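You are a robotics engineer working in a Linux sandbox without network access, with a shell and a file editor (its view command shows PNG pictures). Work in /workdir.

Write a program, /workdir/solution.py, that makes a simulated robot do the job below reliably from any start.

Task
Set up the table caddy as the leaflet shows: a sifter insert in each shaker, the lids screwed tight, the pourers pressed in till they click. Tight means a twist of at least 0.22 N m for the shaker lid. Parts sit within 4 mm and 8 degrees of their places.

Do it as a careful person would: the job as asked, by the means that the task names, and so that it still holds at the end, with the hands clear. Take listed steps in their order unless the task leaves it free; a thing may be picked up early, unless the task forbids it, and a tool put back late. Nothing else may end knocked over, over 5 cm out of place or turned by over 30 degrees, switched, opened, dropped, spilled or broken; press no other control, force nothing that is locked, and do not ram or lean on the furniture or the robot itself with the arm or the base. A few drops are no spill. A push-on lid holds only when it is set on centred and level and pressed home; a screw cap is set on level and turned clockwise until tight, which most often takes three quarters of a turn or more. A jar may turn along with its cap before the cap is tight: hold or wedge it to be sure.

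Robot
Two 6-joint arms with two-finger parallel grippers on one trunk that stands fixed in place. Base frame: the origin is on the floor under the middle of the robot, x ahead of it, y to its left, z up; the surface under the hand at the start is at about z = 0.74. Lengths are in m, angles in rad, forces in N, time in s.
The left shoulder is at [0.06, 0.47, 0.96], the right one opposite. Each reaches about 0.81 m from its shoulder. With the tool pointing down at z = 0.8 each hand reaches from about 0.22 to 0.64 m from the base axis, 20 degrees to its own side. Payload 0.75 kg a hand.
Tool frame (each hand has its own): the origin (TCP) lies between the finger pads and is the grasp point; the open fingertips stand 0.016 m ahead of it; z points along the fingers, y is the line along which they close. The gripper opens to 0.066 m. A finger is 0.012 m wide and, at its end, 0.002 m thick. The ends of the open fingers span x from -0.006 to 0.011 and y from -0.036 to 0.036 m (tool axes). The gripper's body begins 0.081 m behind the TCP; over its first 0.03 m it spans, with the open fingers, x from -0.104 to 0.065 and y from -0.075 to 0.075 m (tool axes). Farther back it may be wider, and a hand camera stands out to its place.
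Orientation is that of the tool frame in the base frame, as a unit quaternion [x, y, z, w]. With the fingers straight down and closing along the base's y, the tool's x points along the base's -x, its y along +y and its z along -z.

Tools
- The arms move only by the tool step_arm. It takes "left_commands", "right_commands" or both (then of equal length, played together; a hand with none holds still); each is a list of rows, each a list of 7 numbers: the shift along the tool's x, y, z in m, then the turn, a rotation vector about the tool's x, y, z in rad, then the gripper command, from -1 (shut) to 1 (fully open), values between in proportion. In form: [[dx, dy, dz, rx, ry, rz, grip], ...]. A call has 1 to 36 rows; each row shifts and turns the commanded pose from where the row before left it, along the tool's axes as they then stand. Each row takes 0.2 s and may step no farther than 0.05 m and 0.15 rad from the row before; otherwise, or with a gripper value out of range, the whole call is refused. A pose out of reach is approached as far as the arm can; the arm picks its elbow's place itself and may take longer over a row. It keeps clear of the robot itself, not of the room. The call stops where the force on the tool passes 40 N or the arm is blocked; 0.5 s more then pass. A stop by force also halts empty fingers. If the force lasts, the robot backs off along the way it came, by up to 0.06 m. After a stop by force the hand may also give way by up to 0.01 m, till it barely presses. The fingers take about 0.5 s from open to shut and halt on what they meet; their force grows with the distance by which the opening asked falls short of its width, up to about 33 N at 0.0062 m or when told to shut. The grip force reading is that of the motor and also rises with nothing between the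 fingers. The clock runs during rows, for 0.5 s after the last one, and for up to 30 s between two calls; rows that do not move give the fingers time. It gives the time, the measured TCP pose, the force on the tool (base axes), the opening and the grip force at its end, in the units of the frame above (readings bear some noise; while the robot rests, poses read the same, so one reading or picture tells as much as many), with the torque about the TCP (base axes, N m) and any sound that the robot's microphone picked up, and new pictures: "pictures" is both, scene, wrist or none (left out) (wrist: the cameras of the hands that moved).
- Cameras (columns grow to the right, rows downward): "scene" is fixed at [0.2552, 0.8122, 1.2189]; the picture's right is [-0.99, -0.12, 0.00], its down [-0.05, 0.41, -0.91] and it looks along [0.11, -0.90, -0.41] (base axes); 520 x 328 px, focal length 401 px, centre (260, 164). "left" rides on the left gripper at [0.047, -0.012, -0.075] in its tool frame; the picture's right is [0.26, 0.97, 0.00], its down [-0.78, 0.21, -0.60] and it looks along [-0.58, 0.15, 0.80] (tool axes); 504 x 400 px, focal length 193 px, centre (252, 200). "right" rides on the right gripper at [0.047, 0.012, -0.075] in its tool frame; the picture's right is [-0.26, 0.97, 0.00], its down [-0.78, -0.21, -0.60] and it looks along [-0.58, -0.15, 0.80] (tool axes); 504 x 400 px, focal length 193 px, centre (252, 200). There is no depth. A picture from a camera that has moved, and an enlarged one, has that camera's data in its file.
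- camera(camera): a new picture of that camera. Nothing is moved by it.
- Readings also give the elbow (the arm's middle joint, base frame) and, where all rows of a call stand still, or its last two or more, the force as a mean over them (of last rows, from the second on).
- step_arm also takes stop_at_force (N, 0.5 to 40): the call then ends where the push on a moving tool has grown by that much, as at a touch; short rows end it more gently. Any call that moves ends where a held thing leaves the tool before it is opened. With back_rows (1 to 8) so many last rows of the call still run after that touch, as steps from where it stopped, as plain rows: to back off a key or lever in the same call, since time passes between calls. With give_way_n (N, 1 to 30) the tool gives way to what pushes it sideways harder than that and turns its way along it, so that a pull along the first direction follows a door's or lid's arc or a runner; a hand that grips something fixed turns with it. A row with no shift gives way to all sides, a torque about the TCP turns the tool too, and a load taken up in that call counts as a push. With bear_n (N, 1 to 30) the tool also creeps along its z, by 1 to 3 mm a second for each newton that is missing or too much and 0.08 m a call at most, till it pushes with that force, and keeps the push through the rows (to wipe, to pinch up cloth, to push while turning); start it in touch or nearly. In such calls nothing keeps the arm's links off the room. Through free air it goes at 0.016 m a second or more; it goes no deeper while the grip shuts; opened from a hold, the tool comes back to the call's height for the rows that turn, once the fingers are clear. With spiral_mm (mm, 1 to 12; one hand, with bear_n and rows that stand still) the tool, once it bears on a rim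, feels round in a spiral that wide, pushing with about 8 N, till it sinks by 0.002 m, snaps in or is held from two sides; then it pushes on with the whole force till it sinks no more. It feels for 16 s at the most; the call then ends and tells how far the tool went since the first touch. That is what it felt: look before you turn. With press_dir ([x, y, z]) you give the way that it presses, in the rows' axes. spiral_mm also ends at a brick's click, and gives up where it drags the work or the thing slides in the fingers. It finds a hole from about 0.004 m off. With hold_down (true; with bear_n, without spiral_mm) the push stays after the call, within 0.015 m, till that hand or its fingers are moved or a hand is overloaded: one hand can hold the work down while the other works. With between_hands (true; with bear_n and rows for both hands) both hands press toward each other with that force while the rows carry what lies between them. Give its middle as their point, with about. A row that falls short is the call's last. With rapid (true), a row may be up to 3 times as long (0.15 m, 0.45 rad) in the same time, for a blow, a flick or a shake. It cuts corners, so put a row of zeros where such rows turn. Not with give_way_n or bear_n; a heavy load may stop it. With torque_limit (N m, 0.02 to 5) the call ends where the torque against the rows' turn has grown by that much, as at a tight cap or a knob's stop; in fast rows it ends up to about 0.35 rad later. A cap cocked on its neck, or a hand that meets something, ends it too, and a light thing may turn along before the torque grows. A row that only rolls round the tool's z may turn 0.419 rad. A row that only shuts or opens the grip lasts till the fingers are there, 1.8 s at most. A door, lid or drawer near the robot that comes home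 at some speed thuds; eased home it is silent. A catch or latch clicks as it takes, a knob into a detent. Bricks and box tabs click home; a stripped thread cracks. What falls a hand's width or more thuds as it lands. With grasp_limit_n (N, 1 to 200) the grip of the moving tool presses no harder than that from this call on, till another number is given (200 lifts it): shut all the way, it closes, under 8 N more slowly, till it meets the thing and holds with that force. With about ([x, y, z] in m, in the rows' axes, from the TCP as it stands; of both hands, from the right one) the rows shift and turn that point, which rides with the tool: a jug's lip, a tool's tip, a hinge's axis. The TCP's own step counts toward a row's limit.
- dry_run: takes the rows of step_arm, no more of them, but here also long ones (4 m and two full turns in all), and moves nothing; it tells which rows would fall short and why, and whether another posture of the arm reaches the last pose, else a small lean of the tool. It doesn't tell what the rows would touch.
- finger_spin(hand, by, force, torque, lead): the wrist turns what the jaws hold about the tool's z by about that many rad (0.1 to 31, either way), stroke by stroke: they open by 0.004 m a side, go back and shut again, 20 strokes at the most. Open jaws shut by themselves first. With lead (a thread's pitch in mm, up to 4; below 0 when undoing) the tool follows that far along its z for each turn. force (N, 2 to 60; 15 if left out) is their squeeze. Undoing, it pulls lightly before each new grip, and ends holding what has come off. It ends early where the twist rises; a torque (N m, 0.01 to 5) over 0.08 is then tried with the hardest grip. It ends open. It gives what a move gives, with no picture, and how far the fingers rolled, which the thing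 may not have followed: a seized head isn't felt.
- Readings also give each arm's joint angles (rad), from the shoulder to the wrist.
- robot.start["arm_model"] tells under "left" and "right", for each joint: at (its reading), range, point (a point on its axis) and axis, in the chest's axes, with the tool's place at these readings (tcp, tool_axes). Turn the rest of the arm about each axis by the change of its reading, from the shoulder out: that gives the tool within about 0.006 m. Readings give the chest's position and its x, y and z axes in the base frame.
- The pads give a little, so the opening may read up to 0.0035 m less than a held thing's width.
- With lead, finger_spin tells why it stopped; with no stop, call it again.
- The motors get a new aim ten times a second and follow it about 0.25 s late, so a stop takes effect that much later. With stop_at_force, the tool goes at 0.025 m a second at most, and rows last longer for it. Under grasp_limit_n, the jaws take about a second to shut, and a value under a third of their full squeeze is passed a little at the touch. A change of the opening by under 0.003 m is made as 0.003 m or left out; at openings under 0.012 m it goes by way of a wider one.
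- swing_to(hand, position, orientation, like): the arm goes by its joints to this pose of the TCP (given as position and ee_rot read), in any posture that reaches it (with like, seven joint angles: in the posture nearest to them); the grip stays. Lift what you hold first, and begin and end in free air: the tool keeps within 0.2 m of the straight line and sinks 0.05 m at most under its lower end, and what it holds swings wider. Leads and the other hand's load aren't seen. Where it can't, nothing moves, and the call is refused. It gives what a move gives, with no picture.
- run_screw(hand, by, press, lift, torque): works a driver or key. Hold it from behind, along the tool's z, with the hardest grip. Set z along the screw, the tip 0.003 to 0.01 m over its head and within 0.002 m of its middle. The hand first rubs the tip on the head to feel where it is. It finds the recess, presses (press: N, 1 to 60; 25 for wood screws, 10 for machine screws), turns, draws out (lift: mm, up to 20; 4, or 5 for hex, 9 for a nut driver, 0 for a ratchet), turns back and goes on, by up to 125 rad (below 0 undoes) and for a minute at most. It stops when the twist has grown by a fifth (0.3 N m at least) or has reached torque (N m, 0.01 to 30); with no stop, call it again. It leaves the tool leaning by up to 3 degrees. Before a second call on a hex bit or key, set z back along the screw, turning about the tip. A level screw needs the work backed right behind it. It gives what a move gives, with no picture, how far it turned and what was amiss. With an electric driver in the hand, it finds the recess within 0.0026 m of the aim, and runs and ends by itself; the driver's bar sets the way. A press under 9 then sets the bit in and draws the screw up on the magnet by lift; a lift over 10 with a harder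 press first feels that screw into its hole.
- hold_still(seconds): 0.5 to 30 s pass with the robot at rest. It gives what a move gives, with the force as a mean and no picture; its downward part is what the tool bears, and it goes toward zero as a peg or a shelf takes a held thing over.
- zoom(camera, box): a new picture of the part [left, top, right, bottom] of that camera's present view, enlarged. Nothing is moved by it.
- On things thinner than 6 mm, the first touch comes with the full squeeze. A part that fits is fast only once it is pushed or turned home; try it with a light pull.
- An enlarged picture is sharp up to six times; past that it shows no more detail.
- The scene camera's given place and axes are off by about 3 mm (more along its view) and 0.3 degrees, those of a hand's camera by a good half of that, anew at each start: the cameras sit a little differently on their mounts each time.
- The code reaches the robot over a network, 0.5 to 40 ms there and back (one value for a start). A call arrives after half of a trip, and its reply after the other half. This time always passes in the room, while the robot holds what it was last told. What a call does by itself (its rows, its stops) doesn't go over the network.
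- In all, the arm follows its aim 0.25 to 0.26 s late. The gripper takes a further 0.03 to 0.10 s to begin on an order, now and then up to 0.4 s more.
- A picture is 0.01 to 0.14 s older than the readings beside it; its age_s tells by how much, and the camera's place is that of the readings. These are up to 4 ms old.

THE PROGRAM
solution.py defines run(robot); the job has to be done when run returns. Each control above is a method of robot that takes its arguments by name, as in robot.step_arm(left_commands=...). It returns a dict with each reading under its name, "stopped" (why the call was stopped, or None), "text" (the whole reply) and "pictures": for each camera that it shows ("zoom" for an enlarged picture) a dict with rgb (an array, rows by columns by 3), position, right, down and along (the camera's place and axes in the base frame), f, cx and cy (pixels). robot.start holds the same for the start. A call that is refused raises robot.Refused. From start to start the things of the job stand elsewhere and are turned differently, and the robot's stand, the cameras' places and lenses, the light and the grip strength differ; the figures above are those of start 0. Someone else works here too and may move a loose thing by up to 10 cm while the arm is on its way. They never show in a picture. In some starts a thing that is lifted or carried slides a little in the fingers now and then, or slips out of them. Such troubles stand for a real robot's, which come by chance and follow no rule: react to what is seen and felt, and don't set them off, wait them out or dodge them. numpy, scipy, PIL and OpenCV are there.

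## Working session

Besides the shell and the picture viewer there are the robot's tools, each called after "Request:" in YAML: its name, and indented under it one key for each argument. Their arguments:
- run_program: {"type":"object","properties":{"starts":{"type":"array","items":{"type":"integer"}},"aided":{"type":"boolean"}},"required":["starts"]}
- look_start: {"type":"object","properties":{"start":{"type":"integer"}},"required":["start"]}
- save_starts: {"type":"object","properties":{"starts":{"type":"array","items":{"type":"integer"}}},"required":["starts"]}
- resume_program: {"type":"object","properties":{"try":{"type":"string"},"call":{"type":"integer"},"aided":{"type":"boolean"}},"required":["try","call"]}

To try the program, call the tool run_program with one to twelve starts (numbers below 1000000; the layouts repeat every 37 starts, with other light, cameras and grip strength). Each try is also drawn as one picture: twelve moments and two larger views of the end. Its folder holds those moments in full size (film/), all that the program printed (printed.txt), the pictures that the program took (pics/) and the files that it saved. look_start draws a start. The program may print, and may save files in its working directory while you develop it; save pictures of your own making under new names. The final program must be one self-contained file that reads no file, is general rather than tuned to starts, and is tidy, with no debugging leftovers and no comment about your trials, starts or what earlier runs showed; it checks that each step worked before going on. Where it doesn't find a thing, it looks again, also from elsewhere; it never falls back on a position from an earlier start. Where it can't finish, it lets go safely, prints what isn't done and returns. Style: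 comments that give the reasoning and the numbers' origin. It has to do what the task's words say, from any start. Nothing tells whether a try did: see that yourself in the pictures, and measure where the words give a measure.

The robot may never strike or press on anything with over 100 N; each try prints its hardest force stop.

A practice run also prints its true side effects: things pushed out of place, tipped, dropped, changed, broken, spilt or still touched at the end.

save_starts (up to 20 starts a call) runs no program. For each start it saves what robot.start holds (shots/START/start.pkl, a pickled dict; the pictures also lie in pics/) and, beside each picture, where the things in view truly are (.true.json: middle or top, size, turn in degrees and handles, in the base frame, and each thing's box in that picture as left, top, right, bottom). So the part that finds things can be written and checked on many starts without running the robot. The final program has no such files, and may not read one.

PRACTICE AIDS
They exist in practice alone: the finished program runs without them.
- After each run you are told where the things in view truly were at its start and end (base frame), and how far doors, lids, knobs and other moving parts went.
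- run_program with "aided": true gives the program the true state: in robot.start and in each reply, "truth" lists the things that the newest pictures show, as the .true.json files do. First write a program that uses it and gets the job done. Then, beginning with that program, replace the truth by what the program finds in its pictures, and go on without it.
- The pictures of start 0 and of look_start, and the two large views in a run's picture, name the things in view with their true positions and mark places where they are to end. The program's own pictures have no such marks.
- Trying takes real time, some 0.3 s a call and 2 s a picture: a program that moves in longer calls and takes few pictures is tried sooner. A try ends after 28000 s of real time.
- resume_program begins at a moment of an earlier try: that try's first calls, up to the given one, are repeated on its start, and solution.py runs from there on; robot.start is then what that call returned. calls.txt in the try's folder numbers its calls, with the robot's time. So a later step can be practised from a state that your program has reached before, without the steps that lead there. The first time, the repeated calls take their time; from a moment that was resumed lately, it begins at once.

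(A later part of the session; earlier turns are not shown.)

Request:
run_program:
  starts: [195,196,197,198,199,200,201,202,203,204,205,206]

```text
start 195: the program ran to its end; ended at 1795 s after 1396 calls; force stops 0; side effects: none; picture: runs/055_start195/film.png
truly, at the start (base frame, m): wooden caddy block middle [0.525, -0.07, 0.768], turned -90.0 degrees; chilli flakes shaker middle [0.595, 0.257, 0.793], turned -90.0 degrees; sifter insert middle [0.515, 0.257, 0.76], turned -90.0 degrees; oregano shaker middle [0.595, 0.121, 0.793], turned -90.0 degrees; sifter insert middle [0.488, 0.14, 0.76], turned 54.0 degrees; hard cheese shaker middle [0.595, 0.325, 0.793], turned -90.0 degrees; sifter insert middle [0.505, 0.343, 0.76], turned -64.0 degrees; salt shaker middle [0.615, 0.196, 0.793], turned -90.0 degrees; sifter insert middle [0.356, 0.309, 0.76], turned -65.0 degrees; olive oil cruet middle [0.358, -0.312, 0.815], turned -112.0 degrees; chilli oil cruet middle [0.497, -0.491, 0.815], turned 112.0 degrees; vinegar cruet middle [0.637, -0.355, 0.815], turned -85.0 degrees; toothpick pot middle [0.559, -0.308, 0.785], turned 103.0 degrees; table card middle [0.503, -0.4, 0.808], turned -90.0 degrees; shaker lid middle [0.431, 0.223, 0.764], turned 137.0 degrees; shaker lid middle [0.399, 0.151, 0.764], turned 103.0 degrees
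truly, at the end (base frame, m): wooden caddy block middle [0.522, -0.067, 0.768], turned -90.0 degrees; chilli flakes shaker middle [0.481, 0.038, 0.801], turned -92.0 degrees; oregano shaker middle [0.48, -0.033, 0.801], turned 179.0 degrees; hard cheese shaker middle [0.48, -0.102, 0.801], turned -3.0 degrees; salt shaker middle [0.48, -0.172, 0.801], turned -2.0 degrees; olive oil cruet middle [0.552, 0.038, 0.823], turned 180.0 degrees; chilli oil cruet middle [0.552, -0.032, 0.823], turned 177.0 degrees; vinegar cruet middle [0.552, -0.102, 0.823], turned -88.0 degrees; toothpick pot middle [0.543, -0.171, 0.793], turned 73.0 degrees; table card middle [0.589, -0.172, 0.812], turned 90.0 degrees; shaker lid middle [0.48, -0.172, 0.839], turned 62.0 degrees; shaker lid middle [0.48, -0.033, 0.839], turned 3.0 degrees; shaker lid middle [0.481, 0.038, 0.839], turned -16.0 degrees; shaker lid middle [0.48, -0.102, 0.839], turned -18.0 degrees; pourer middle [0.552, 0.038, 0.9], turned -89.0 degrees; pourer middle [0.552, -0.102, 0.9], turned -89.0 degrees
The caddy is set up.
t 1795 cpu 35 3 troubles

start 196: the program ran to its end; ended at 1482 s after 1235 calls; force stops 0; side effects: none; picture: runs/055_start196/film.png
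truly, at the start (base frame, m): wooden caddy block middle [0.42, -0.072, 0.768], turned -160.0 degrees; chilli flakes shaker middle [0.545, 0.257, 0.793], turned -90.0 degrees; sifter insert middle [0.433, 0.265, 0.76], turned -131.0 degrees; oregano shaker middle [0.545, 0.121, 0.793], turned -90.0 degrees; sifter insert middle [0.457, 0.155, 0.76], turned 117.0 degrees; hard cheese shaker middle [0.577, 0.333, 0.793], turned 112.0 degrees; sifter insert middle [0.289, 0.145, 0.76], turned -63.0 degrees; salt shaker middle [0.545, 0.189, 0.793], turned -90.0 degrees; sifter insert middle [0.277, 0.32, 0.754], turned 18.0 degrees; olive oil cruet middle [0.534, -0.489, 0.815], turned 113.0 degrees; chilli oil cruet middle [0.523, -0.371, 0.815], turned 0.0 degrees; vinegar cruet middle [0.601, -0.383, 0.815], turned 132.0 degrees; toothpick pot middle [0.459, -0.56, 0.755], turned 11.0 degrees; table card middle [0.453, -0.4, 0.808], turned -90.0 degrees; shaker lid middle [0.429, 0.34, 0.764], turned 164.0 degrees; shaker lid middle [0.318, 0.223, 0.764], turned -32.0 degrees
truly, at the end (base frame, m): wooden caddy block middle [0.417, -0.069, 0.768], turned -161.0 degrees; chilli flakes shaker middle [0.502, 0.005, 0.801], turned -73.0 degrees; oregano shaker middle [0.436, -0.018, 0.801], turned -73.0 degrees; hard cheese shaker middle [0.37, -0.041, 0.801], turned 17.0 degrees; salt shaker middle [0.304, -0.063, 0.801], turned 107.0 degrees; olive oil cruet middle [0.526, -0.064, 0.823], turned 107.0 degrees; chilli oil cruet middle [0.459, -0.087, 0.823], turned 109.0 degrees; vinegar cruet middle [0.394, -0.109, 0.823], turned 108.0 degrees; toothpick pot middle [0.324, -0.122, 0.793], turned 177.0 degrees; table card middle [0.339, -0.165, 0.812], turned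 19.0 degrees; shaker lid middle [0.502, 0.005, 0.839], turned 79.0 degrees; shaker lid middle [0.436, -0.018, 0.839], turned 98.0 degrees; shaker lid middle [0.304, -0.063, 0.839], turned 75.0 degrees; shaker lid middle [0.37, -0.041, 0.839], turned 156.0 degrees; pourer middle [0.459, -0.087, 0.9], turned -163.0 degrees; pourer middle [0.394, -0.109, 0.9], turned -160.0 degrees
The caddy is set up.
t 1482 cpu 35 0 troubles

start 197: the program ran to its end; ended at 2248 s after 1837 calls; force stops 0; side effects: none; picture: runs/055_start197/film.png
truly, at the start (base frame, m): wooden caddy block middle [0.51, -0.094, 0.768], turned -5.0 degrees; chilli flakes shaker middle [0.645, 0.307, 0.793], turned -90.0 degrees; sifter insert middle [0.565, 0.307, 0.76], turned -90.0 degrees; oregano shaker middle [0.645, 0.171, 0.793], turned -90.0 degrees; sifter insert middle [0.561, 0.223, 0.76], turned 93.0 degrees; hard cheese shaker middle [0.697, 0.373, 0.793], turned -153.0 degrees; sifter insert middle [0.388, 0.302, 0.76], turned -172.0 degrees; salt shaker middle [0.411, 0.402, 0.793], turned 44.0 degrees; sifter insert middle [0.485, 0.17, 0.76], turned 102.0 degrees; olive oil cruet middle [0.577, -0.45, 0.815], turned -77.0 degrees; chilli oil cruet middle [0.647, -0.458, 0.815], turned -68.0 degrees; vinegar cruet middle [0.45, -0.451, 0.815], turned 180.0 degrees; toothpick pot middle [0.667, -0.379, 0.785], turned 96.0 degrees; table card middle [0.553, -0.35, 0.808], turned -90.0 degrees; shaker lid middle [0.465, 0.262, 0.764], turned 144.0 degrees; shaker lid middle [0.377, 0.183, 0.761], turned -116.0 degrees
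truly, at the end (base frame, m): wooden caddy block middle [0.473, -0.109, 0.767], turned -8.0 degrees; chilli flakes shaker middle [0.363, -0.135, 0.799], turned 169.0 degrees; oregano shaker middle [0.432, -0.145, 0.799], turned 80.0 degrees; hard cheese shaker middle [0.501, -0.155, 0.8], turned -11.0 degrees; salt shaker middle [0.571, -0.165, 0.801], turned 79.0 degrees; olive oil cruet middle [0.373, -0.064, 0.821], turned -11.0 degrees; chilli oil cruet middle [0.442, -0.074, 0.822], turned -96.0 degrees; vinegar cruet middle [0.511, -0.084, 0.822], turned -11.0 degrees; toothpick pot middle [0.667, -0.379, 0.785], turned 96.0 degrees; table card middle [0.586, -0.062, 0.812], turned -8.0 degrees; shaker lid middle [0.501, -0.155, 0.838], turned 78.0 degrees; shaker lid middle [0.57, -0.165, 0.839], turned -17.0 degrees; shaker lid middle [0.362, -0.135, 0.837], turned -151.0 degrees; shaker lid middle [0.432, -0.145, 0.837], turned -40.0 degrees; pourer middle [0.511, -0.084, 0.899], turned -6.0 degrees; pourer middle [0.372, -0.064, 0.898], turned -4.0 degrees
Not done: toothpicks.
t 2248 cpu 44 1 troubles

start 198: the program ran to its end; ended at 1700 s after 1360 calls; force stops 0; side effects: none; picture: runs/055_start198/film.png
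truly, at the start (base frame, m): wooden caddy block middle [0.525, -0.044, 0.768], turned -90.0 degrees; chilli flakes shaker middle [0.595, 0.307, 0.793], turned -90.0 degrees; sifter insert middle [0.515, 0.307, 0.76], turned -90.0 degrees; oregano shaker middle [0.577, 0.169, 0.793], turned 43.0 degrees; sifter insert middle [0.499, 0.17, 0.76], turned 127.0 degrees; hard cheese shaker middle [0.595, 0.375, 0.793], turned -90.0 degrees; sifter insert middle [0.494, 0.382, 0.76], turned 159.0 degrees; salt shaker middle [0.344, 0.157, 0.793], turned -172.0 degrees; sifter insert middle [0.515, 0.239, 0.76], turned -90.0 degrees; olive oil cruet middle [0.636, -0.425, 0.815], turned -162.0 degrees; chilli oil cruet middle [0.342, -0.136, 0.815], turned 13.0 degrees; vinegar cruet middle [0.547, -0.446, 0.815], turned 75.0 degrees; toothpick pot middle [0.365, -0.425, 0.785], turned 178.0 degrees; table card middle [0.503, -0.35, 0.808], turned -90.0 degrees; shaker lid middle [0.355, 0.359, 0.764], turned 130.0 degrees; shaker lid middle [0.327, 0.026, 0.761], turned -120.0 degrees
truly, at the end (base frame, m): wooden caddy block middle [0.523, -0.043, 0.768], turned -90.0 degrees; chilli flakes shaker middle [0.482, 0.062, 0.801], turned -92.0 degrees; oregano shaker middle [0.482, -0.008, 0.801], turned -3.0 degrees; hard cheese shaker middle [0.481, -0.078, 0.801], turned 177.0 degrees; salt shaker middle [0.481, -0.148, 0.801], turned 177.0 degrees; olive oil cruet middle [0.554, 0.062, 0.823], turned 1.0 degrees; chilli oil cruet middle [0.554, -0.008, 0.823], turned -93.0 degrees; vinegar cruet middle [0.553, -0.079, 0.823], turned 90.0 degrees; toothpick pot middle [0.542, -0.147, 0.793], turned -63.0 degrees; table card middle [0.586, -0.149, 0.812], turned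 90.0 degrees; shaker lid middle [0.482, 0.062, 0.839], turned 176.0 degrees; shaker lid middle [0.481, -0.078, 0.839], turned 132.0 degrees; shaker lid middle [0.481, -0.148, 0.839], turned -165.0 degrees; shaker lid middle [0.482, -0.008, 0.839], turned 63.0 degrees; pourer middle [0.553, -0.079, 0.9], turned -93.0 degrees; pourer middle [0.554, 0.062, 0.9], turned -88.0 degrees
The caddy is set up.
t 1700 cpu 33 1 troubles

start 199: the program ran to its end; ended at 2933 s after 2491 calls; force stops 25, the hardest at 53 N; side effects: none; picture: runs/055_start199/film.png
truly, at the start (base frame, m): wooden caddy block middle [0.475, -0.12, 0.768], turned -90.0 degrees; chilli flakes shaker middle [0.545, 0.207, 0.793], turned -90.0 degrees; sifter insert middle [0.446, 0.214, 0.76], turned 81.0 degrees; oregano shaker middle [0.545, 0.071, 0.793], turned -90.0 degrees; sifter insert middle [0.465, 0.071, 0.76], turned -90.0 degrees; hard cheese shaker middle [0.288, 0.087, 0.793], turned -140.0 degrees; salt shaker middle [0.5, 0.134, 0.793], turned -107.0 degrees; sifter insert middle [0.382, 0.097, 0.76], turned -163.0 degrees; olive oil cruet middle [0.593, -0.669, 0.762], turned 129.0 degrees; chilli oil cruet middle [0.545, -0.33, 0.815], turned -90.0 degrees; vinegar cruet middle [0.294, -0.351, 0.815], turned 44.0 degrees; toothpick pot middle [0.515, -0.528, 0.785], turned -65.0 degrees; table card middle [0.453, -0.45, 0.808], turned -90.0 degrees; shaker lid middle [0.471, 0.298, 0.764], turned 8.0 degrees; shaker lid middle [0.3, -0.034, 0.764], turned -39.0 degrees; shaker lid middle [0.351, 0.287, 0.764], turned 21.0 degrees
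truly, at the end (base frame, m): wooden caddy block middle [0.547, -0.346, 0.768], turned -115.0 degrees; chilli flakes shaker middle [0.555, -0.234, 0.801], turned -115.0 degrees; oregano shaker middle [0.525, -0.297, 0.801], turned 155.0 degrees; hard cheese shaker middle [0.495, -0.359, 0.801], turned 155.0 degrees; salt shaker middle [0.465, -0.423, 0.801], turned -25.0 degrees; olive oil cruet middle [0.62, -0.263, 0.823], turned -115.0 degrees; chilli oil cruet middle [0.59, -0.327, 0.823], turned -115.0 degrees; vinegar cruet middle [0.559, -0.389, 0.823], turned -115.0 degrees; toothpick pot middle [0.521, -0.449, 0.793], turned 67.0 degrees; table card middle [0.566, -0.463, 0.818], turned -115.0 degrees; shaker lid middle [0.495, -0.359, 0.839], turned -144.0 degrees; shaker lid middle [0.555, -0.234, 0.839], turned 0.0 degrees; shaker lid middle [0.465, -0.423, 0.839], turned 73.0 degrees; shaker lid middle [0.525, -0.297, 0.839], turned -165.0 degrees; pourer middle [0.557, -0.439, 0.814], turned 8.0 degrees; pourer middle [0.62, -0.263, 0.9], turned 178.0 degrees
Not done: pourer of the olive oil, pourer of the chilli oil, pourer of the vinegar.
t 2933 cpu 115 30 troubles

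start 200: the program ran to its end; ended at 1553 s after 1228 calls; force stops 0; side effects: none; picture: runs/055_start200/film.png
truly, at the start (base frame, m): wooden caddy block middle [0.475, -0.02, 0.768], turned -90.0 degrees; chilli flakes shaker middle [0.545, 0.307, 0.793], turned -90.0 degrees; sifter insert middle [0.401, 0.305, 0.76], turned 75.0 degrees; oregano shaker middle [0.545, 0.171, 0.793], turned -90.0 degrees; sifter insert middle [0.407, 0.205, 0.76], turned -78.0 degrees; hard cheese shaker middle [0.423, 0.395, 0.793], turned 38.0 degrees; sifter insert middle [0.346, 0.389, 0.76], turned 115.0 degrees; salt shaker middle [0.545, 0.239, 0.793], turned -90.0 degrees; sifter insert middle [0.465, 0.239, 0.76], turned -90.0 degrees; olive oil cruet middle [0.698, -0.329, 0.762], turned 84.0 degrees; chilli oil cruet middle [0.545, -0.23, 0.815], turned -90.0 degrees; vinegar cruet middle [0.286, -0.307, 0.815], turned 40.0 degrees; toothpick pot middle [0.415, -0.43, 0.785], turned 144.0 degrees; table card middle [0.453, -0.35, 0.808], turned -90.0 degrees; shaker lid middle [0.616, 0.286, 0.759], turned -60.0 degrees; shaker lid middle [0.313, -0.053, 0.764], turned 64.0 degrees
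truly, at the end (base frame, m): wooden caddy block middle [0.475, -0.02, 0.768], turned -90.0 degrees; chilli flakes shaker middle [0.434, 0.086, 0.801], turned 87.0 degrees; oregano shaker middle [0.433, 0.016, 0.801], turned -93.0 degrees; hard cheese shaker middle [0.433, -0.054, 0.801], turned 87.0 degrees; salt shaker middle [0.432, -0.124, 0.801], turned 178.0 degrees; olive oil cruet middle [0.506, 0.085, 0.823], turned -1.0 degrees; chilli oil cruet middle [0.505, 0.015, 0.823], turned -89.0 degrees; vinegar cruet middle [0.505, -0.054, 0.823], turned -91.0 degrees; toothpick pot middle [0.494, -0.124, 0.793], turned 21.0 degrees; table card middle [0.539, -0.124, 0.812], turned -90.0 degrees; shaker lid middle [0.433, -0.054, 0.839], turned -120.0 degrees; shaker lid middle [0.434, 0.086, 0.839], turned 47.0 degrees; shaker lid middle [0.433, 0.016, 0.839], turned 63.0 degrees; shaker lid middle [0.432, -0.124, 0.839], turned 20.0 degrees; pourer middle [0.506, 0.085, 0.9], turned -90.0 degrees; pourer middle [0.505, 0.015, 0.9], turned -89.0 degrees
The caddy is set up.
t 1553 cpu 41 0 troubles

start 201: the program ran to its end; ended at 1765 s after 1380 calls; force stops 0; side effects: none; picture: runs/055_start201/film.png
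truly, at the start (base frame, m): wooden caddy block middle [0.49, -0.035, 0.768], turned 100.0 degrees; chilli flakes shaker middle [0.545, 0.307, 0.793], turned -90.0 degrees; sifter insert middle [0.483, 0.244, 0.76], turned 167.0 degrees; oregano shaker middle [0.545, 0.171, 0.793], turned -90.0 degrees; sifter insert middle [0.465, 0.171, 0.76], turned -90.0 degrees; hard cheese shaker middle [0.545, 0.375, 0.793], turned -90.0 degrees; sifter insert middle [0.299, 0.381, 0.76], turned -177.0 degrees; salt shaker middle [0.545, 0.239, 0.793], turned -90.0 degrees; sifter insert middle [0.274, 0.155, 0.753], turned 52.0 degrees; olive oil cruet middle [0.584, -0.413, 0.815], turned -62.0 degrees; chilli oil cruet middle [0.714, -0.269, 0.762], turned 101.0 degrees; vinegar cruet middle [0.533, -0.337, 0.815], turned -144.0 degrees; toothpick pot middle [0.469, -0.44, 0.785], turned 18.0 degrees; table card middle [0.453, -0.35, 0.808], turned -90.0 degrees; shaker lid middle [0.293, 0.26, 0.764], turned -103.0 degrees; shaker lid middle [0.316, 0.002, 0.764], turned -33.0 degrees
truly, at the end (base frame, m): wooden caddy block middle [0.489, -0.034, 0.768], turned 100.0 degrees; chilli flakes shaker middle [0.549, -0.131, 0.801], turned -171.0 degrees; oregano shaker middle [0.537, -0.062, 0.801], turned -173.0 degrees; hard cheese shaker middle [0.525, 0.007, 0.801], turned -82.0 degrees; salt shaker middle [0.513, 0.076, 0.801], turned -82.0 degrees; olive oil cruet middle [0.478, -0.143, 0.823], turned -168.0 degrees; chilli oil cruet middle [0.466, -0.075, 0.823], turned -170.0 degrees; vinegar cruet middle [0.454, -0.006, 0.823], turned -170.0 degrees; toothpick pot middle [0.452, 0.066, 0.793], turned 27.0 degrees; table card middle [0.408, 0.057, 0.812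], turned -79.0 degrees; shaker lid middle [0.513, 0.076, 0.839], turned -23.0 degrees; shaker lid middle [0.549, -0.131, 0.839], turned 116.0 degrees; shaker lid middle [0.537, -0.062, 0.839], turned 54.0 degrees; shaker lid middle [0.525, 0.007, 0.839], turned -143.0 degrees; pourer middle [0.478, -0.143, 0.9], turned 99.0 degrees; pourer middle [0.466, -0.075, 0.9], turned 98.0 degrees
The caddy is set up.
t 1765 cpu 46 1 troubles

start 202: the program ran to its end; ended at 1650 s after 1296 calls; force stops 0; side effects: none; picture: runs/055_start202/film.png
truly, at the start (base frame, m): wooden caddy block middle [0.472, -0.033, 0.768], turned 92.0 degrees; chilli flakes shaker middle [0.545, 0.307, 0.793], turned -90.0 degrees; sifter insert middle [0.448, 0.263, 0.76], turned 122.0 degrees; oregano shaker middle [0.545, 0.171, 0.793], turned -90.0 degrees; sifter insert middle [0.465, 0.171, 0.76], turned -90.0 degrees; hard cheese shaker middle [0.545, 0.375, 0.793], turned -90.0 degrees; sifter insert middle [0.614, 0.372, 0.754], turned -48.0 degrees; salt shaker middle [0.324, 0.118, 0.793], turned -90.0 degrees; sifter insert middle [0.412, 0.383, 0.76], turned 96.0 degrees; olive oil cruet middle [0.586, -0.314, 0.815], turned 104.0 degrees; chilli oil cruet middle [0.403, -0.454, 0.815], turned 96.0 degrees; vinegar cruet middle [0.287, -0.254, 0.815], turned -83.0 degrees; toothpick pot middle [0.566, -0.417, 0.785], turned 40.0 degrees; table card middle [0.453, -0.35, 0.808], turned -90.0 degrees; shaker lid middle [0.277, 0.053, 0.761], turned 99.0 degrees; shaker lid middle [0.287, -0.096, 0.764], turned 22.0 degrees
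truly, at the end (base frame, m): wooden caddy block middle [0.471, -0.031, 0.768], turned 92.0 degrees; chilli flakes shaker middle [0.516, -0.135, 0.801], turned 179.0 degrees; oregano shaker middle [0.514, -0.065, 0.801], turned 180.0 degrees; hard cheese shaker middle [0.512, 0.005, 0.801], turned -91.0 degrees; salt shaker middle [0.509, 0.075, 0.801], turned 0.0 degrees; olive oil cruet middle [0.444, -0.137, 0.823], turned 94.0 degrees; chilli oil cruet middle [0.442, -0.067, 0.823], turned -86.0 degrees; vinegar cruet middle [0.44, 0.002, 0.823], turned 90.0 degrees; toothpick pot middle [0.447, 0.072, 0.793], turned 41.0 degrees; table card middle [0.403, 0.071, 0.812], turned 93.0 degrees; shaker lid middle [0.516, -0.135, 0.839], turned 1.0 degrees; shaker lid middle [0.514, -0.065, 0.839], turned -104.0 degrees; shaker lid middle [0.512, 0.005, 0.839], turned 40.0 degrees; shaker lid middle [0.509, 0.075, 0.839], turned 139.0 degrees; pourer middle [0.442, -0.067, 0.9], turned 89.0 degrees; pourer middle [0.444, -0.137, 0.9], turned 91.0 degrees
The caddy is set up.
t 1650 cpu 36 0 troubles

start 203: the program ran to its end; ended at 1606 s after 1296 calls; force stops 0; side effects: none; picture: runs/055_start203/film.png
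truly, at the start (base frame, m): wooden caddy block middle [0.475, -0.12, 0.768], turned -90.0 degrees; chilli flakes shaker middle [0.545, 0.207, 0.793], turned -90.0 degrees; sifter insert middle [0.476, 0.185, 0.76], turned 174.0 degrees; oregano shaker middle [0.544, 0.11, 0.793], turned -33.0 degrees; sifter insert middle [0.422, 0.129, 0.76], turned -92.0 degrees; hard cheese shaker middle [0.525, 0.285, 0.793], turned -55.0 degrees; sifter insert middle [0.454, 0.289, 0.76], turned -116.0 degrees; salt shaker middle [0.342, 0.248, 0.793], turned 80.0 degrees; sifter insert middle [0.276, 0.157, 0.754], turned 82.0 degrees; olive oil cruet middle [0.569, -0.463, 0.815], turned -28.0 degrees; chilli oil cruet middle [0.561, -0.549, 0.815], turned 98.0 degrees; vinegar cruet middle [0.307, -0.319, 0.815], turned -166.0 degrees; toothpick pot middle [0.317, -0.409, 0.785], turned 72.0 degrees; table card middle [0.453, -0.45, 0.808], turned -90.0 degrees; shaker lid middle [0.29, -0.006, 0.764], turned -122.0 degrees; shaker lid middle [0.385, 0.071, 0.764], turned -90.0 degrees
truly, at the end (base frame, m): wooden caddy block middle [0.475, -0.119, 0.768], turned -90.0 degrees; chilli flakes shaker middle [0.433, -0.014, 0.801], turned -92.0 degrees; oregano shaker middle [0.433, -0.084, 0.801], turned -92.0 degrees; hard cheese shaker middle [0.433, -0.154, 0.801], turned -92.0 degrees; sifter insert middle [0.433, -0.154, 0.839], turned 151.0 degrees; salt shaker middle [0.432, -0.224, 0.801], turned -3.0 degrees; sifter insert middle [0.433, -0.224, 0.839], turned 147.0 degrees; olive oil cruet middle [0.505, -0.013, 0.823], turned 90.0 degrees; chilli oil cruet middle [0.505, -0.085, 0.823], turned 89.0 degrees; vinegar cruet middle [0.504, -0.154, 0.823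], turned 91.0 degrees; toothpick pot middle [0.494, -0.225, 0.793], turned 87.0 degrees; table card middle [0.541, -0.225, 0.812], turned -90.0 degrees; shaker lid middle [0.433, -0.014, 0.839], turned -47.0 degrees; shaker lid middle [0.433, -0.154, 0.839], turned -176.0 degrees; shaker lid middle [0.432, -0.224, 0.839], turned 154.0 degrees; shaker lid middle [0.433, -0.084, 0.839], turned 33.0 degrees
The caddy is set up.
t 1606 cpu 34 0 troubles

start 204: the program ran to its end; ended at 1509 s after 1244 calls; force stops 0; side effects: none; picture: runs/055_start204/film.png
truly, at the start (base frame, m): wooden caddy block middle [0.475, -0.02, 0.768], turned -90.0 degrees; chilli flakes shaker middle [0.545, 0.307, 0.793], turned -90.0 degrees; sifter insert middle [0.465, 0.307, 0.76], turned -90.0 degrees; oregano shaker middle [0.545, 0.171, 0.793], turned -90.0 degrees; sifter insert middle [0.455, 0.214, 0.76], turned 165.0 degrees; hard cheese shaker middle [0.479, 0.376, 0.793], turned -178.0 degrees; sifter insert middle [0.299, 0.22, 0.76], turned -80.0 degrees; salt shaker middle [0.545, 0.239, 0.793], turned -90.0 degrees; sifter insert middle [0.298, 0.415, 0.76], turned 86.0 degrees; olive oil cruet middle [0.291, -0.263, 0.815], turned -144.0 degrees; chilli oil cruet middle [0.525, -0.449, 0.815], turned 106.0 degrees; vinegar cruet middle [0.6, -0.436, 0.815], turned 48.0 degrees; toothpick pot middle [0.359, -0.447, 0.785], turned -154.0 degrees; table card middle [0.453, -0.35, 0.808], turned -90.0 degrees; shaker lid middle [0.307, 0.089, 0.764], turned 91.0 degrees; shaker lid middle [0.277, -0.045, 0.761], turned 64.0 degrees
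truly, at the end (base frame, m): wooden caddy block middle [0.474, -0.019, 0.768], turned -90.0 degrees; chilli flakes shaker middle [0.433, 0.087, 0.801], turned 87.0 degrees; oregano shaker middle [0.432, 0.017, 0.801], turned -93.0 degrees; hard cheese shaker middle [0.432, -0.053, 0.801], turned -2.0 degrees; salt shaker middle [0.431, -0.123, 0.801], turned 177.0 degrees; olive oil cruet middle [0.505, 0.086, 0.823], turned 179.0 degrees; chilli oil cruet middle [0.504, 0.016, 0.823], turned -179.0 degrees; vinegar cruet middle [0.504, -0.054, 0.823], turned -178.0 degrees; toothpick pot middle [0.494, -0.123, 0.793], turned -28.0 degrees; table card middle [0.537, -0.125, 0.812], turned -90.0 degrees; shaker lid middle [0.433, 0.087, 0.839], turned 133.0 degrees; shaker lid middle [0.431, -0.123, 0.839], turned 169.0 degrees; shaker lid middle [0.432, -0.053, 0.839], turned 143.0 degrees; shaker lid middle [0.432, 0.017, 0.839], turned 65.0 degrees; pourer middle [0.505, 0.086, 0.9], turned -87.0 degrees; pourer middle [0.504, 0.016, 0.9], turned -88.0 degrees
The caddy is set up.
t 1509 cpu 33 1 troubles

start 205: the program ran to its end; ended at 2117 s after 1579 calls; force stops 0; side effects: none; picture: runs/055_start205/film.png
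truly, at the start (base frame, m): wooden caddy block middle [0.44, -0.051, 0.767], turned 0.0 degrees; chilli flakes shaker middle [0.595, 0.307, 0.793], turned -90.0 degrees; sifter insert middle [0.458, 0.274, 0.76], turned -44.0 degrees; oregano shaker middle [0.602, 0.155, 0.793], turned 135.0 degrees; sifter insert middle [0.526, 0.165, 0.76], turned 152.0 degrees; hard cheese shaker middle [0.595, 0.375, 0.793], turned -90.0 degrees; sifter insert middle [0.502, 0.362, 0.76], turned -137.0 degrees; salt shaker middle [0.629, 0.234, 0.793], turned 95.0 degrees; sifter insert middle [0.538, 0.231, 0.76], turned 89.0 degrees; olive oil cruet middle [0.644, -0.392, 0.815], turned -10.0 degrees; chilli oil cruet middle [0.595, -0.23, 0.815], turned -90.0 degrees; vinegar cruet middle [0.662, -0.564, 0.762], turned -178.0 degrees; toothpick pot middle [0.444, -0.513, 0.755], turned 1.0 degrees; table card middle [0.503, -0.35, 0.808], turned -90.0 degrees; shaker lid middle [0.345, 0.398, 0.764], turned 116.0 degrees; shaker lid middle [0.441, 0.122, 0.764], turned 47.0 degrees
truly, at the end (base frame, m): wooden caddy block middle [0.441, -0.04, 0.767], turned -7.0 degrees; chilli flakes shaker middle [0.332, -0.069, 0.799], turned -98.0 degrees; oregano shaker middle [0.401, -0.077, 0.8], turned 81.0 degrees; hard cheese shaker middle [0.47, -0.085, 0.8], turned 172.0 degrees; salt shaker middle [0.54, -0.094, 0.801], turned 81.0 degrees; olive oil cruet middle [0.339, 0.003, 0.821], turned 84.0 degrees; chilli oil cruet middle [0.409, -0.006, 0.822], turned -7.0 degrees; vinegar cruet middle [0.478, -0.014, 0.822], turned -7.0 degrees; toothpick pot middle [0.547, -0.032, 0.793], turned -34.0 degrees; table card middle [0.553, 0.012, 0.812], turned -8.0 degrees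; shaker lid middle [0.54, -0.094, 0.839], turned -177.0 degrees; shaker lid middle [0.401, -0.077, 0.837], turned -34.0 degrees; shaker lid middle [0.47, -0.085, 0.838], turned 131.0 degrees; shaker lid middle [0.331, -0.069, 0.837], turned 90.0 degrees; pourer middle [0.338, 0.003, 0.898], turned -8.0 degrees; pourer middle [0.408, -0.006, 0.898], turned -8.0 degrees
The caddy is set up.
t 2117 cpu 54 2 troubles

start 206: the program ran to its end; ended at 1730 s after 1376 calls; force stops 0; side effects: none; picture: runs/055_start206/film.png
truly, at the start (base frame, m): wooden caddy block middle [0.475, -0.02, 0.768], turned -90.0 degrees; chilli flakes shaker middle [0.545, 0.307, 0.793], turned -90.0 degrees; sifter insert middle [0.435, 0.315, 0.76], turned -136.0 degrees; oregano shaker middle [0.545, 0.171, 0.793], turned -90.0 degrees; sifter insert middle [0.465, 0.171, 0.76], turned -90.0 degrees; hard cheese shaker middle [0.677, 0.319, 0.762], turned -106.0 degrees; sifter insert middle [0.357, 0.272, 0.76], turned 175.0 degrees; salt shaker middle [0.294, 0.158, 0.793], turned -128.0 degrees; sifter insert middle [0.465, 0.239, 0.76], turned -90.0 degrees; olive oil cruet middle [0.304, -0.41, 0.815], turned 175.0 degrees; chilli oil cruet middle [0.545, -0.23, 0.815], turned -90.0 degrees; vinegar cruet middle [0.591, -0.343, 0.815], turned 19.0 degrees; toothpick pot middle [0.301, -0.115, 0.785], turned 171.0 degrees; table card middle [0.453, -0.35, 0.808], turned -90.0 degrees; shaker lid middle [0.317, 0.031, 0.764], turned -90.0 degrees; shaker lid middle [0.372, 0.195, 0.764], turned 139.0 degrees
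truly, at the end (base frame, m): wooden caddy block middle [0.473, -0.018, 0.768], turned -90.0 degrees; chilli flakes shaker middle [0.431, 0.087, 0.801], turned 178.0 degrees; oregano shaker middle [0.431, 0.017, 0.801], turned 178.0 degrees; hard cheese shaker middle [0.431, -0.053, 0.801], turned 177.0 degrees; salt shaker middle [0.43, -0.123, 0.801], turned -2.0 degrees; olive oil cruet middle [0.504, 0.087, 0.823], turned -179.0 degrees; chilli oil cruet middle [0.503, 0.017, 0.823], turned -91.0 degrees; vinegar cruet middle [0.503, -0.053, 0.823], turned 2.0 degrees; toothpick pot middle [0.492, -0.124, 0.793], turned 37.0 degrees; table card middle [0.538, -0.123, 0.812], turned -90.0 degrees; shaker lid middle [0.431, 0.017, 0.839], turned 165.0 degrees; shaker lid middle [0.431, 0.087, 0.839], turned -37.0 degrees; shaker lid middle [0.431, -0.053, 0.839], turned 14.0 degrees; shaker lid middle [0.43, -0.123, 0.839], turned 95.0 degrees; pourer middle [0.504, 0.087, 0.9], turned -90.0 degrees; pourer middle [0.503, -0.053, 0.9], turned -91.0 degrees
The caddy is set up.
t 1730 cpu 46 5 troubles
```

```bash
cd /workdir; grep -E "TROUBLE|LEG|SLIDE|ADRIFT|EXC|AGAIN|REFOUND" runs/055_start197/log.txt | cut -c1-220 | head -120
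```

```text
196 131 SLIDE right [-0.035 -0.015 0.000] [0.440 -0.130 0.785]
212 168 LEG chilli flakes left 2.39 0.045 0.044 0.6 [0.646 0.309 0.795] chilli flakes [0.368 -0.144 0.762]
261 228 AGAIN 0.6865 [0.2 0.6 -0.6 -0.8 -1.6 1.0]
261 228 LEG salt left 3.212 0.045 0.044 0.3 [0.412 0.403 0.794] None [0.458 0.046 0.754]
288 262 LEG salt right 0.1726 0.045 0.044 0.45 [0.456 0.048 0.792] salt [0.577 -0.161 0.762]
337 321 AGAIN 0.6556 [-1.4 0.2 2.0 -0.0 -0.5 0.4]
337 321 LEG cheese left 3.455 0.045 0.044 0.6 [0.698 0.375 0.795] None [0.458 0.043 0.754]
364 355 LEG cheese right 0.1781 0.045 0.044 0.45 [0.457 0.045 0.792] cheese [0.506 -0.158 0.762]
413 412 AGAIN 0.7482 [-0.7 -0.3 1.1 -0.4 -0.9 -0.0]
413 412 LEG oregano left 3.955 0.045 0.044 0.6 [0.648 0.173 0.794] None [0.458 0.043 0.754]
440 446 LEG oregano right 0.6689 0.045 0.044 0.45 [0.455 0.045 0.793] oregano [0.435 -0.149 0.762]
475 491 LEG insert left 0.8402 0.036 0.01389 0.6 [0.487 0.171 0.761] chilli flakes [0.365 -0.141 0.833]
525 565 AGAIN 0.7945 [-0.3 -0.8 -0.3 0.5 -0.5 0.0]
525 565 LEG insert left 3.086 0.036 0.01227 0.3 [0.563 0.225 0.762] None [0.412 -0.043 0.782]
538 582 TROUBLE the fingers missed the insert
579 629 REFOUND insert [0.471 0.201 0.761] [-0.090 -0.023 -0.001] 1
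579 629 LEG insert left 3.086 0.036 0.01227 0.3 [0.566 0.309 0.762] None [0.412 -0.043 0.782]
605 654 LEG insert right 0.04 0.036 0.01227 0.3 [0.414 -0.044 0.788] oregano [0.435 -0.148 0.833]
655 721 AGAIN 0.7881 [-0.8 0.8 0.0 1.2 -0.3 0.0]
655 721 LEG insert left 3.092 0.036 0.01227 0.3 [0.389 0.303 0.761] None [0.412 -0.044 0.782]
684 752 LEG insert right 0.04 0.036 0.01227 0.3 [0.414 -0.044 0.788] cheese [0.504 -0.157 0.833]
718 791 LEG insert left 3.093 0.036 0.01227 0.3 [0.471 0.201 0.761] None [0.412 -0.044 0.782]
746 822 LEG insert right 0.04 0.036 0.01227 0.3 [0.411 -0.042 0.788] salt [0.574 -0.164 0.833]
780 862 LEG lid left 1.055 0.046 0.012 0.6 [0.552 0.389 0.764] chilli flakes [0.366 -0.141 0.835]
871 1019 AGAIN 0.7292 [-0.3 0.0 -1.4 1.8 -1.0 0.0]
871 1019 LEG lid left 3.086 0.046 0.012 0.3 [0.635 0.242 0.765] None [0.412 -0.042 0.782]
899 1052 LEG lid right 0.04 0.046 0.012 0.3 [0.414 -0.039 0.791] oregano [0.435 -0.148 0.835]
988 1206 AGAIN 0.7639 [-0.3 0.4 -0.8 1.5 0.8 0.0]
988 1206 LEG lid left 3.083 0.046 0.012 0.3 [0.467 0.264 0.764] None [0.415 -0.040 0.782]
1016 1236 LEG lid right 0.04 0.046 0.012 0.3 [0.417 -0.038 0.790] cheese [0.505 -0.155 0.835]
1090 1364 LEG lid left 3.2 0.046 0.012 0.45 [0.379 0.184 0.761] None [0.415 -0.040 0.782]
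1119 1398 LEG lid right 0.04 0.046 0.012 0.3 [0.415 -0.041 0.791] salt [0.574 -0.164 0.835]
1405 1699 LEG card right 3.241 0.002 0.075 0.6 [0.557 -0.350 0.808] card [0.589 -0.059 0.762]
1451 1748 LEG olive oil right 0.04 0.045 0.073 0.3 [0.581 -0.450 0.815] olive oil [0.376 -0.066 0.762]
1500 1809 AGAIN 0.6909 [-0.7 0.1 -0.7 -1.2 -0.8 0.2]
1500 1809 LEG vinegar right 0.04 0.045 0.073 0.3 [0.454 -0.451 0.815] vinegar [0.515 -0.084 0.762]
1534 1850 LEG chilli oil right 1.54 0.045 0.073 0.3 [0.651 -0.458 0.816] chilli oil [0.446 -0.073 0.762]
1581 1903 AGAIN 0.8015 [-1.2 -0.8 1.0 -1.0 -0.1 1.1]
1581 1903 LEG pourer right 1.54 0.0242 0.024 0.3 [0.479 -0.300 0.789] olive oil [0.377 -0.064 0.866]
1652 1992 LEG pourer right 1.54 0.0242 0.024 0.3 [0.479 -0.370 0.789] chilli oil [0.446 -0.074 0.866]
1730 2110 LEG pourer right 4.878 0.0242 0.024 0.3 [0.479 -0.229 0.790] None [0.626 -0.416 0.754]
1755 2135 LEG pourer right 0.2862 0.0242 0.024 0.6 [0.624 -0.416 0.786] vinegar [0.515 -0.083 0.866]
```

```bash
cd /workdir && grep -E "TROUBLE|LEG|SLIDE|ADRIFT|EXC|AGAIN|REFOUND" runs/055_start199/log.txt | cut -c1-200 | head -160
```

```text
196 130 LEG chilli flakes left 0.07969 0.045 0.044 0.3 [0.546 0.214 0.793] chilli flakes [0.434 -0.010 0.762]
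246 219 AGAIN 0.7094 [-0.6 1.3 1.6 -1.4 -0.2 -0.2]
246 219 LEG cheese right 0.2903 0.045 0.044 0.6 [0.289 0.091 0.796] cheese [0.436 -0.150 0.762]
280 261 LEG oregano left 2.001 0.038 0.071 0.6 [0.546 0.077 0.796] oregano [0.433 -0.079 0.762]
333 336 AGAIN 0.6032 [-1.3 0.2 2.3 -0.1 0.4 -1.3]
333 336 LEG salt left 3.08 0.045 0.044 0.3 [0.501 0.140 0.795] None [0.341 0.040 0.754]
339 346 TROUBLE the salt has moved
375 394 REFOUND salt [0.568 0.153 0.796] [0.067 0.013 0.001] 1
375 394 LEG salt left 3.08 0.045 0.044 0.3 [0.568 0.153 0.796] None [0.341 0.040 0.754]
400 424 LEG salt right 0.04 0.045 0.044 0.3 [0.340 0.041 0.792] salt [0.437 -0.220 0.762]
450 489 AGAIN 0.6453 [0.5 1.3 0.9 0.2 0.3 -0.3]
450 489 LEG insert left 0.04 0.036 0.01227 0.3 [0.445 0.219 0.763] chilli flakes [0.433 -0.010 0.833]
498 549 AGAIN 0.8364 [-1.1 0.9 2.0 0.3 0.2 0.0]
498 549 LEG insert left 0.6176 0.036 0.01389 0.6 [0.383 0.102 0.762] oregano [0.435 -0.081 0.833]
533 594 LEG insert left 3.16 0.036 0.0114 0.15 [0.466 0.077 0.762] None [0.350 0.022 0.754]
558 621 LEG insert right 0.08 0.036 0.0114 0.15 [0.350 0.022 0.762] cheese [0.436 -0.150 0.833]
609 696 AGAIN 0.85 [-1.0 0.5 1.6 -0.2 -0.1 0.0]
609 696 LEG insert left 3.92 0.036 0.01609 1.2 [0.612 0.241 0.757] None [0.354 0.095 0.763]
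636 728 LEG insert right 0.16 0.036 0.01311 0.45 [0.353 0.094 0.761] salt [0.435 -0.219 0.833]
671 777 LEG lid left 0.04 0.046 0.012 0.3 [0.302 -0.029 0.765] chilli flakes [0.431 -0.009 0.835]
746 907 LEG lid left 0.4648 0.046 0.012 0.6 [0.305 0.198 0.765] oregano [0.433 -0.079 0.835]
821 1036 LEG lid left 3.28 0.046 0.012 -0 [0.470 0.304 0.765] None [0.341 0.037 0.754]
848 1066 LEG lid right 0.08 0.046 0.012 0.15 [0.341 0.037 0.764] cheese [0.433 -0.149 0.835]
923 1210 LEG lid left 3.16 0.046 0.012 0.15 [0.350 0.291 0.765] None [0.341 0.037 0.754]
949 1242 LEG lid right 0.08 0.046 0.012 0.15 [0.340 0.037 0.764] salt [0.435 -0.220 0.835]
1024 1379 LEG toothpicks right 0.08 0.03 0.035 0.15 [0.520 -0.522 0.787] toothpicks [0.497 -0.219 0.762]
1058 1415 LEG card right 0.04 0.002 0.075 0.3 [0.458 -0.444 0.808] card [0.540 -0.218 0.762]
1109 1463 LEG chilli oil right 0.04 0.045 0.073 0.3 [0.548 -0.324 0.817] chilli oil [0.505 -0.078 0.762]
1142 1500 LEG vinegar right 1.622 0.0244 0.113 0.3 [0.298 -0.346 0.816] vinegar [0.506 -0.148 0.762]
1176 1539 LEG olive oil right 7.931 0.045 0.056 2.25 [0.597 -0.663 0.766] None [0.352 0.075 0.776]
1202 1576 LEG olive oil left 3.19 0.045 0.073 -0.6 [0.351 0.139 0.777] olive oil [0.505 -0.008 0.762]
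1239 1623 LEG pourer right 2.203 0.0242 0.024 0.6 [0.379 -0.395 0.790] olive oil [0.506 -0.010 0.866]
1314 1701 TROUBLE the pourer does not go in
1654 2100 LEG pourer right 3.34 0.0242 0.024 -0.45 [0.379 -0.465 0.791] olive oil [0.505 -0.007 0.866]
1687 2146 ADRIFT [4.9 -2.6 10.0 0.8 -0.8 -0.4] [8.9 14.2 1.5 -2.9 4.3 3.8]
1700 2158 ADRIFT [4.4 -0.4 9.3 1.1 -0.7 -0.5] [6.5 8.3 9.2 -6.0 4.1 -0.3]
1713 2170 ADRIFT [2.8 -0.9 8.3 0.7 -0.6 0.0] [5.4 9.0 6.5 -4.6 -1.6 6.1]
1726 2183 ADRIFT [3.9 -3.1 8.9 0.6 -0.3 -0.9] [8.3 13.0 1.7 -1.9 -1.3 -8.3]
1732 2189 TROUBLE the pourer does not go in
1737 2196 TROUBLE stopped in row 3 (right hand): the force on the tool passed its limit at 41 N (the readings are from after the stop); the commanded pose is now the measured one
1740 2198 ADRIFT [15.6 19.3 45.7 3.7 -4.9 -2.3] [-24.7 64.5 29.4 -37.6 15.7 -43.4]
1744 2201 TROUBLE stopped in row 3 (right hand): the force on the tool passed its limit at 40 N (the readings are from after the stop); the commanded pose is now the measured one
1748 2205 ADRIFT [16.6 13.7 44.8 3.5 -4.3 -2.9] [-14.5 61.6 34.2 -28.0 4.9 -54.9]
1752 2208 ADRIFT [9.4 -10.7 10.8 0.2 -1.3 -1.1] [24.4 13.4 14.3 2.9 -6.2 0.7]
1760 2215 TROUBLE the pourer has moved
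2024 2460 REFOUND pourer [0.594 -0.349 0.772] [0.027 -0.025 -0.014] 0.5176
2024 2460 REFOUND pourer [0.285 -0.463 0.791] [-0.282 -0.139 0.005] 1
2024 2460 LEG pourer right 2.436 0.0242 0.024 0.6 [0.594 -0.349 0.772] olive oil [0.505 -0.008 0.866]
2029 2466 ADRIFT [4.5 9.9 16.5 1.0 -1.5 0.1] [-12.5 22.1 18.7 -12.8 -11.5 1.8]
2033 2469 TROUBLE stopped in row 3 (right hand): the force on the tool passed its limit at 40 N (the readings are from after the stop); the commanded pose is now the measured one
2037 2472 LEG pourer right 1.581 0.0242 0.024 -0.6 [0.593 -0.349 0.773] olive oil [0.505 -0.008 0.866]
2042 2482 TROUBLE stopped in row 4 (right hand): the force on the tool passed its limit at 44 N (the readings are from after the stop); the commanded pose is now the measured one
2042 2482 LEG pourer right 1.582 0.0242 0.024 -0.6 [0.595 -0.350 0.773] olive oil [0.505 -0.008 0.866]
2047 2486 TROUBLE stopped in row 3 (right hand): the force on the tool passed its limit at 45 N (the readings are from after the stop); the commanded pose is now the measured one
2047 2486 LEG pourer right 1.582 0.0242 0.024 -0.6 [0.594 -0.350 0.773] olive oil [0.505 -0.008 0.866]
2052 2491 TROUBLE stopped in row 3 (right hand): the force on the tool passed its limit at 40 N (the readings are from after the stop); the commanded pose is now the measured one
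2052 2491 LEG pourer right 1.583 0.0242 0.024 -0.6 [0.595 -0.350 0.774] olive oil [0.505 -0.008 0.866]
2057 2496 TROUBLE stopped in row 3 (right hand): the force on the tool passed its limit at 40 N (the readings are from after the stop); the commanded pose is now the measured one
2057 2496 LEG pourer right 1.583 0.0242 0.024 -0.6 [0.594 -0.350 0.774] olive oil [0.505 -0.008 0.866]
2062 2500 TROUBLE stopped in row 3 (right hand): the force on the tool passed its limit at 40 N (the readings are from after the stop); the commanded pose is now the measured one
2062 2500 LEG pourer right 1.388 0.0242 0.024 -0.6 [0.594 -0.349 0.775] olive oil [0.505 -0.008 0.866]
2068 2506 TROUBLE stopped in row 3 (right hand): the force on the tool passed its limit at 53 N (the readings are from after the stop); the commanded pose is now the measured one
2068 2506 LEG pourer right 1.393 0.0242 0.024 -0.6 [0.594 -0.350 0.775] olive oil [0.505 -0.008 0.866]
2073 2510 TROUBLE stopped in row 3 (right hand): the force on the tool passed its limit at 53 N (the readings are from after the stop); the commanded pose is now the measured one
2073 2510 LEG pourer right 1.386 0.0242 0.024 -0.6 [0.594 -0.349 0.775] olive oil [0.505 -0.008 0.866]
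2078 2515 TROUBLE stopped in row 3 (right hand): the force on the tool passed its limit at 49 N (the readings are from after the stop); the commanded pose is now the measured one
2078 2515 LEG pourer right 1.386 0.0242 0.024 -0.6 [0.594 -0.349 0.775] olive oil [0.505 -0.008 0.866]
2083 2519 TROUBLE stopped in row 3 (right hand): the force on the tool passed its limit at 52 N (the readings are from after the stop); the commanded pose is now the measured one
2083 2519 LEG pourer right 1.385 0.0242 0.024 -0.6 [0.593 -0.348 0.775] olive oil [0.505 -0.008 0.866]
2088 2524 TROUBLE stopped in row 4 (right hand): the force on the tool passed its limit at 41 N (the readings are from after the stop); the commanded pose is now the measured one
2088 2524 LEG pourer right 1.385 0.0242 0.024 -0.6 [0.594 -0.348 0.775] olive oil [0.505 -0.008 0.866]
2093 2529 TROUBLE stopped in row 3 (right hand): the force on the tool passed its limit at 40 N (the readings are from after the stop); the commanded pose is now the measured one
2093 2529 LEG pourer right 1.668 0.0242 0.024 -0.6 [0.593 -0.348 0.776] olive oil [0.505 -0.008 0.866]
2098 2533 TROUBLE stopped in row 4 (right hand): the force on the tool passed its limit at 43 N (the readings are from after the stop); the commanded pose is now the measured one
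2098 2533 LEG pourer right 1.385 0.0242 0.024 -0.6 [0.594 -0.349 0.776] olive oil [0.505 -0.008 0.866]
2132 2570 LEG pourer left 0.4637 0.0242 0.024 0.6 [0.505 -0.008 0.902] olive oil [0.505 -0.008 0.866]
2138 2584 TROUBLE the pourer has moved
2370 2788 REFOUND pourer [0.288 -0.533 0.771] [-0.217 -0.524 -0.131] 1
2370 2788 LEG pourer right 4.496 0.0242 0.024 0.6 [0.379 -0.325 0.789] olive oil [0.505 -0.008 0.866]
2374 2797 TROUBLE the pourer has moved
2400 2839 TROUBLE stopped in row 10 (right hand): the force on the tool passed its limit at 46 N (the readings are from after the stop); the commanded pose is now the measured one
2400 2839 LEG pourer right 4.528 0.0242 0.024 0.3 [0.288 -0.533 0.771] None [0.544 -0.377 0.754]
2404 2845 TROUBLE the pourer needs another grasp
2404 2845 LEG pourer right 4.564 0.0242 0.024 -0.6 [0.285 -0.463 0.791] None [0.547 -0.436 0.754]
2421 2866 ADRIFT [3.9 11.7 20.0 0.6 -3.7 4.2] [-20.3 32.2 11.0 -11.6 -18.7 58.7]
2425 2869 TROUBLE stopped in row 3 (right hand): the force on the tool passed its limit at 40 N (the readings are from after the stop); the commanded pose is now the measured one
2429 2873 ADRIFT [6.9 15.4 27.2 1.2 -3.7 3.0] [-24.3 40.1 18.0 -25.4 -23.4 35.3]
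2433 2876 TROUBLE stopped in row 3 (right hand): the force on the tool passed its limit at 44 N (the readings are from after the stop); the commanded pose is now the measured one
2437 2880 ADRIFT [6.3 13.3 28.1 1.0 -3.7 2.6] [-20.9 46.6 11.0 -22.8 -18.9 31.3]
2441 2883 TROUBLE stopped in row 3 (right hand): the force on the tool passed its limit at 41 N (the readings are from after the stop); the commanded pose is now the measured one
2445 2887 ADRIFT [7.5 12.7 28.3 0.9 -3.9 2.8] [-20.6 43.8 17.5 -21.0 -20.8 34.5]
2449 2890 TROUBLE stopped in row 3 (right hand): the force on the tool passed its limit at 42 N (the readings are from after the stop); the commanded pose is now the measured one
2453 2894 ADRIFT [8.2 11.6 28.5 1.2 -4.2 2.3] [-16.8 45.5 13.1 -28.7 -15.1 37.6]
2457 2897 TROUBLE stopped in row 3 (right hand): the force on the tool passed its limit at 40 N (the readings are from after the stop); the commanded pose is now the measured one
2461 2900 ADRIFT [8.0 10.2 29.2 0.7 -4.1 2.4] [-16.7 47.8 14.8 -19.4 -16.3 31.5]
2465 2903 TROUBLE stopped in row 3 (right hand): the force on the tool passed its limit at 40 N (the readings are from after the stop); the commanded pose is now the measured one
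2469 2907 ADRIFT [8.7 10.2 29.2 0.8 -4.2 2.6] [-16.1 44.1 20.6 -20.6 -20.5 34.7]
2473 2911 TROUBLE stopped in row 3 (right hand): the force on the tool passed its limit at 45 N (the readings are from after the stop); the commanded pose is now the measured one
2477 2919 ADRIFT [4.8 -8.3 9.3 1.3 -5.0 -9.9] [25.9 13.1 17.6 -21.0 -7.3 -150.5]
2481 2922 ADRIFT [8.9 -0.8 21.2 -0.4 -3.2 -1.1] [-0.5 32.0 15.9 17.9 -9.9 -26.7]
```

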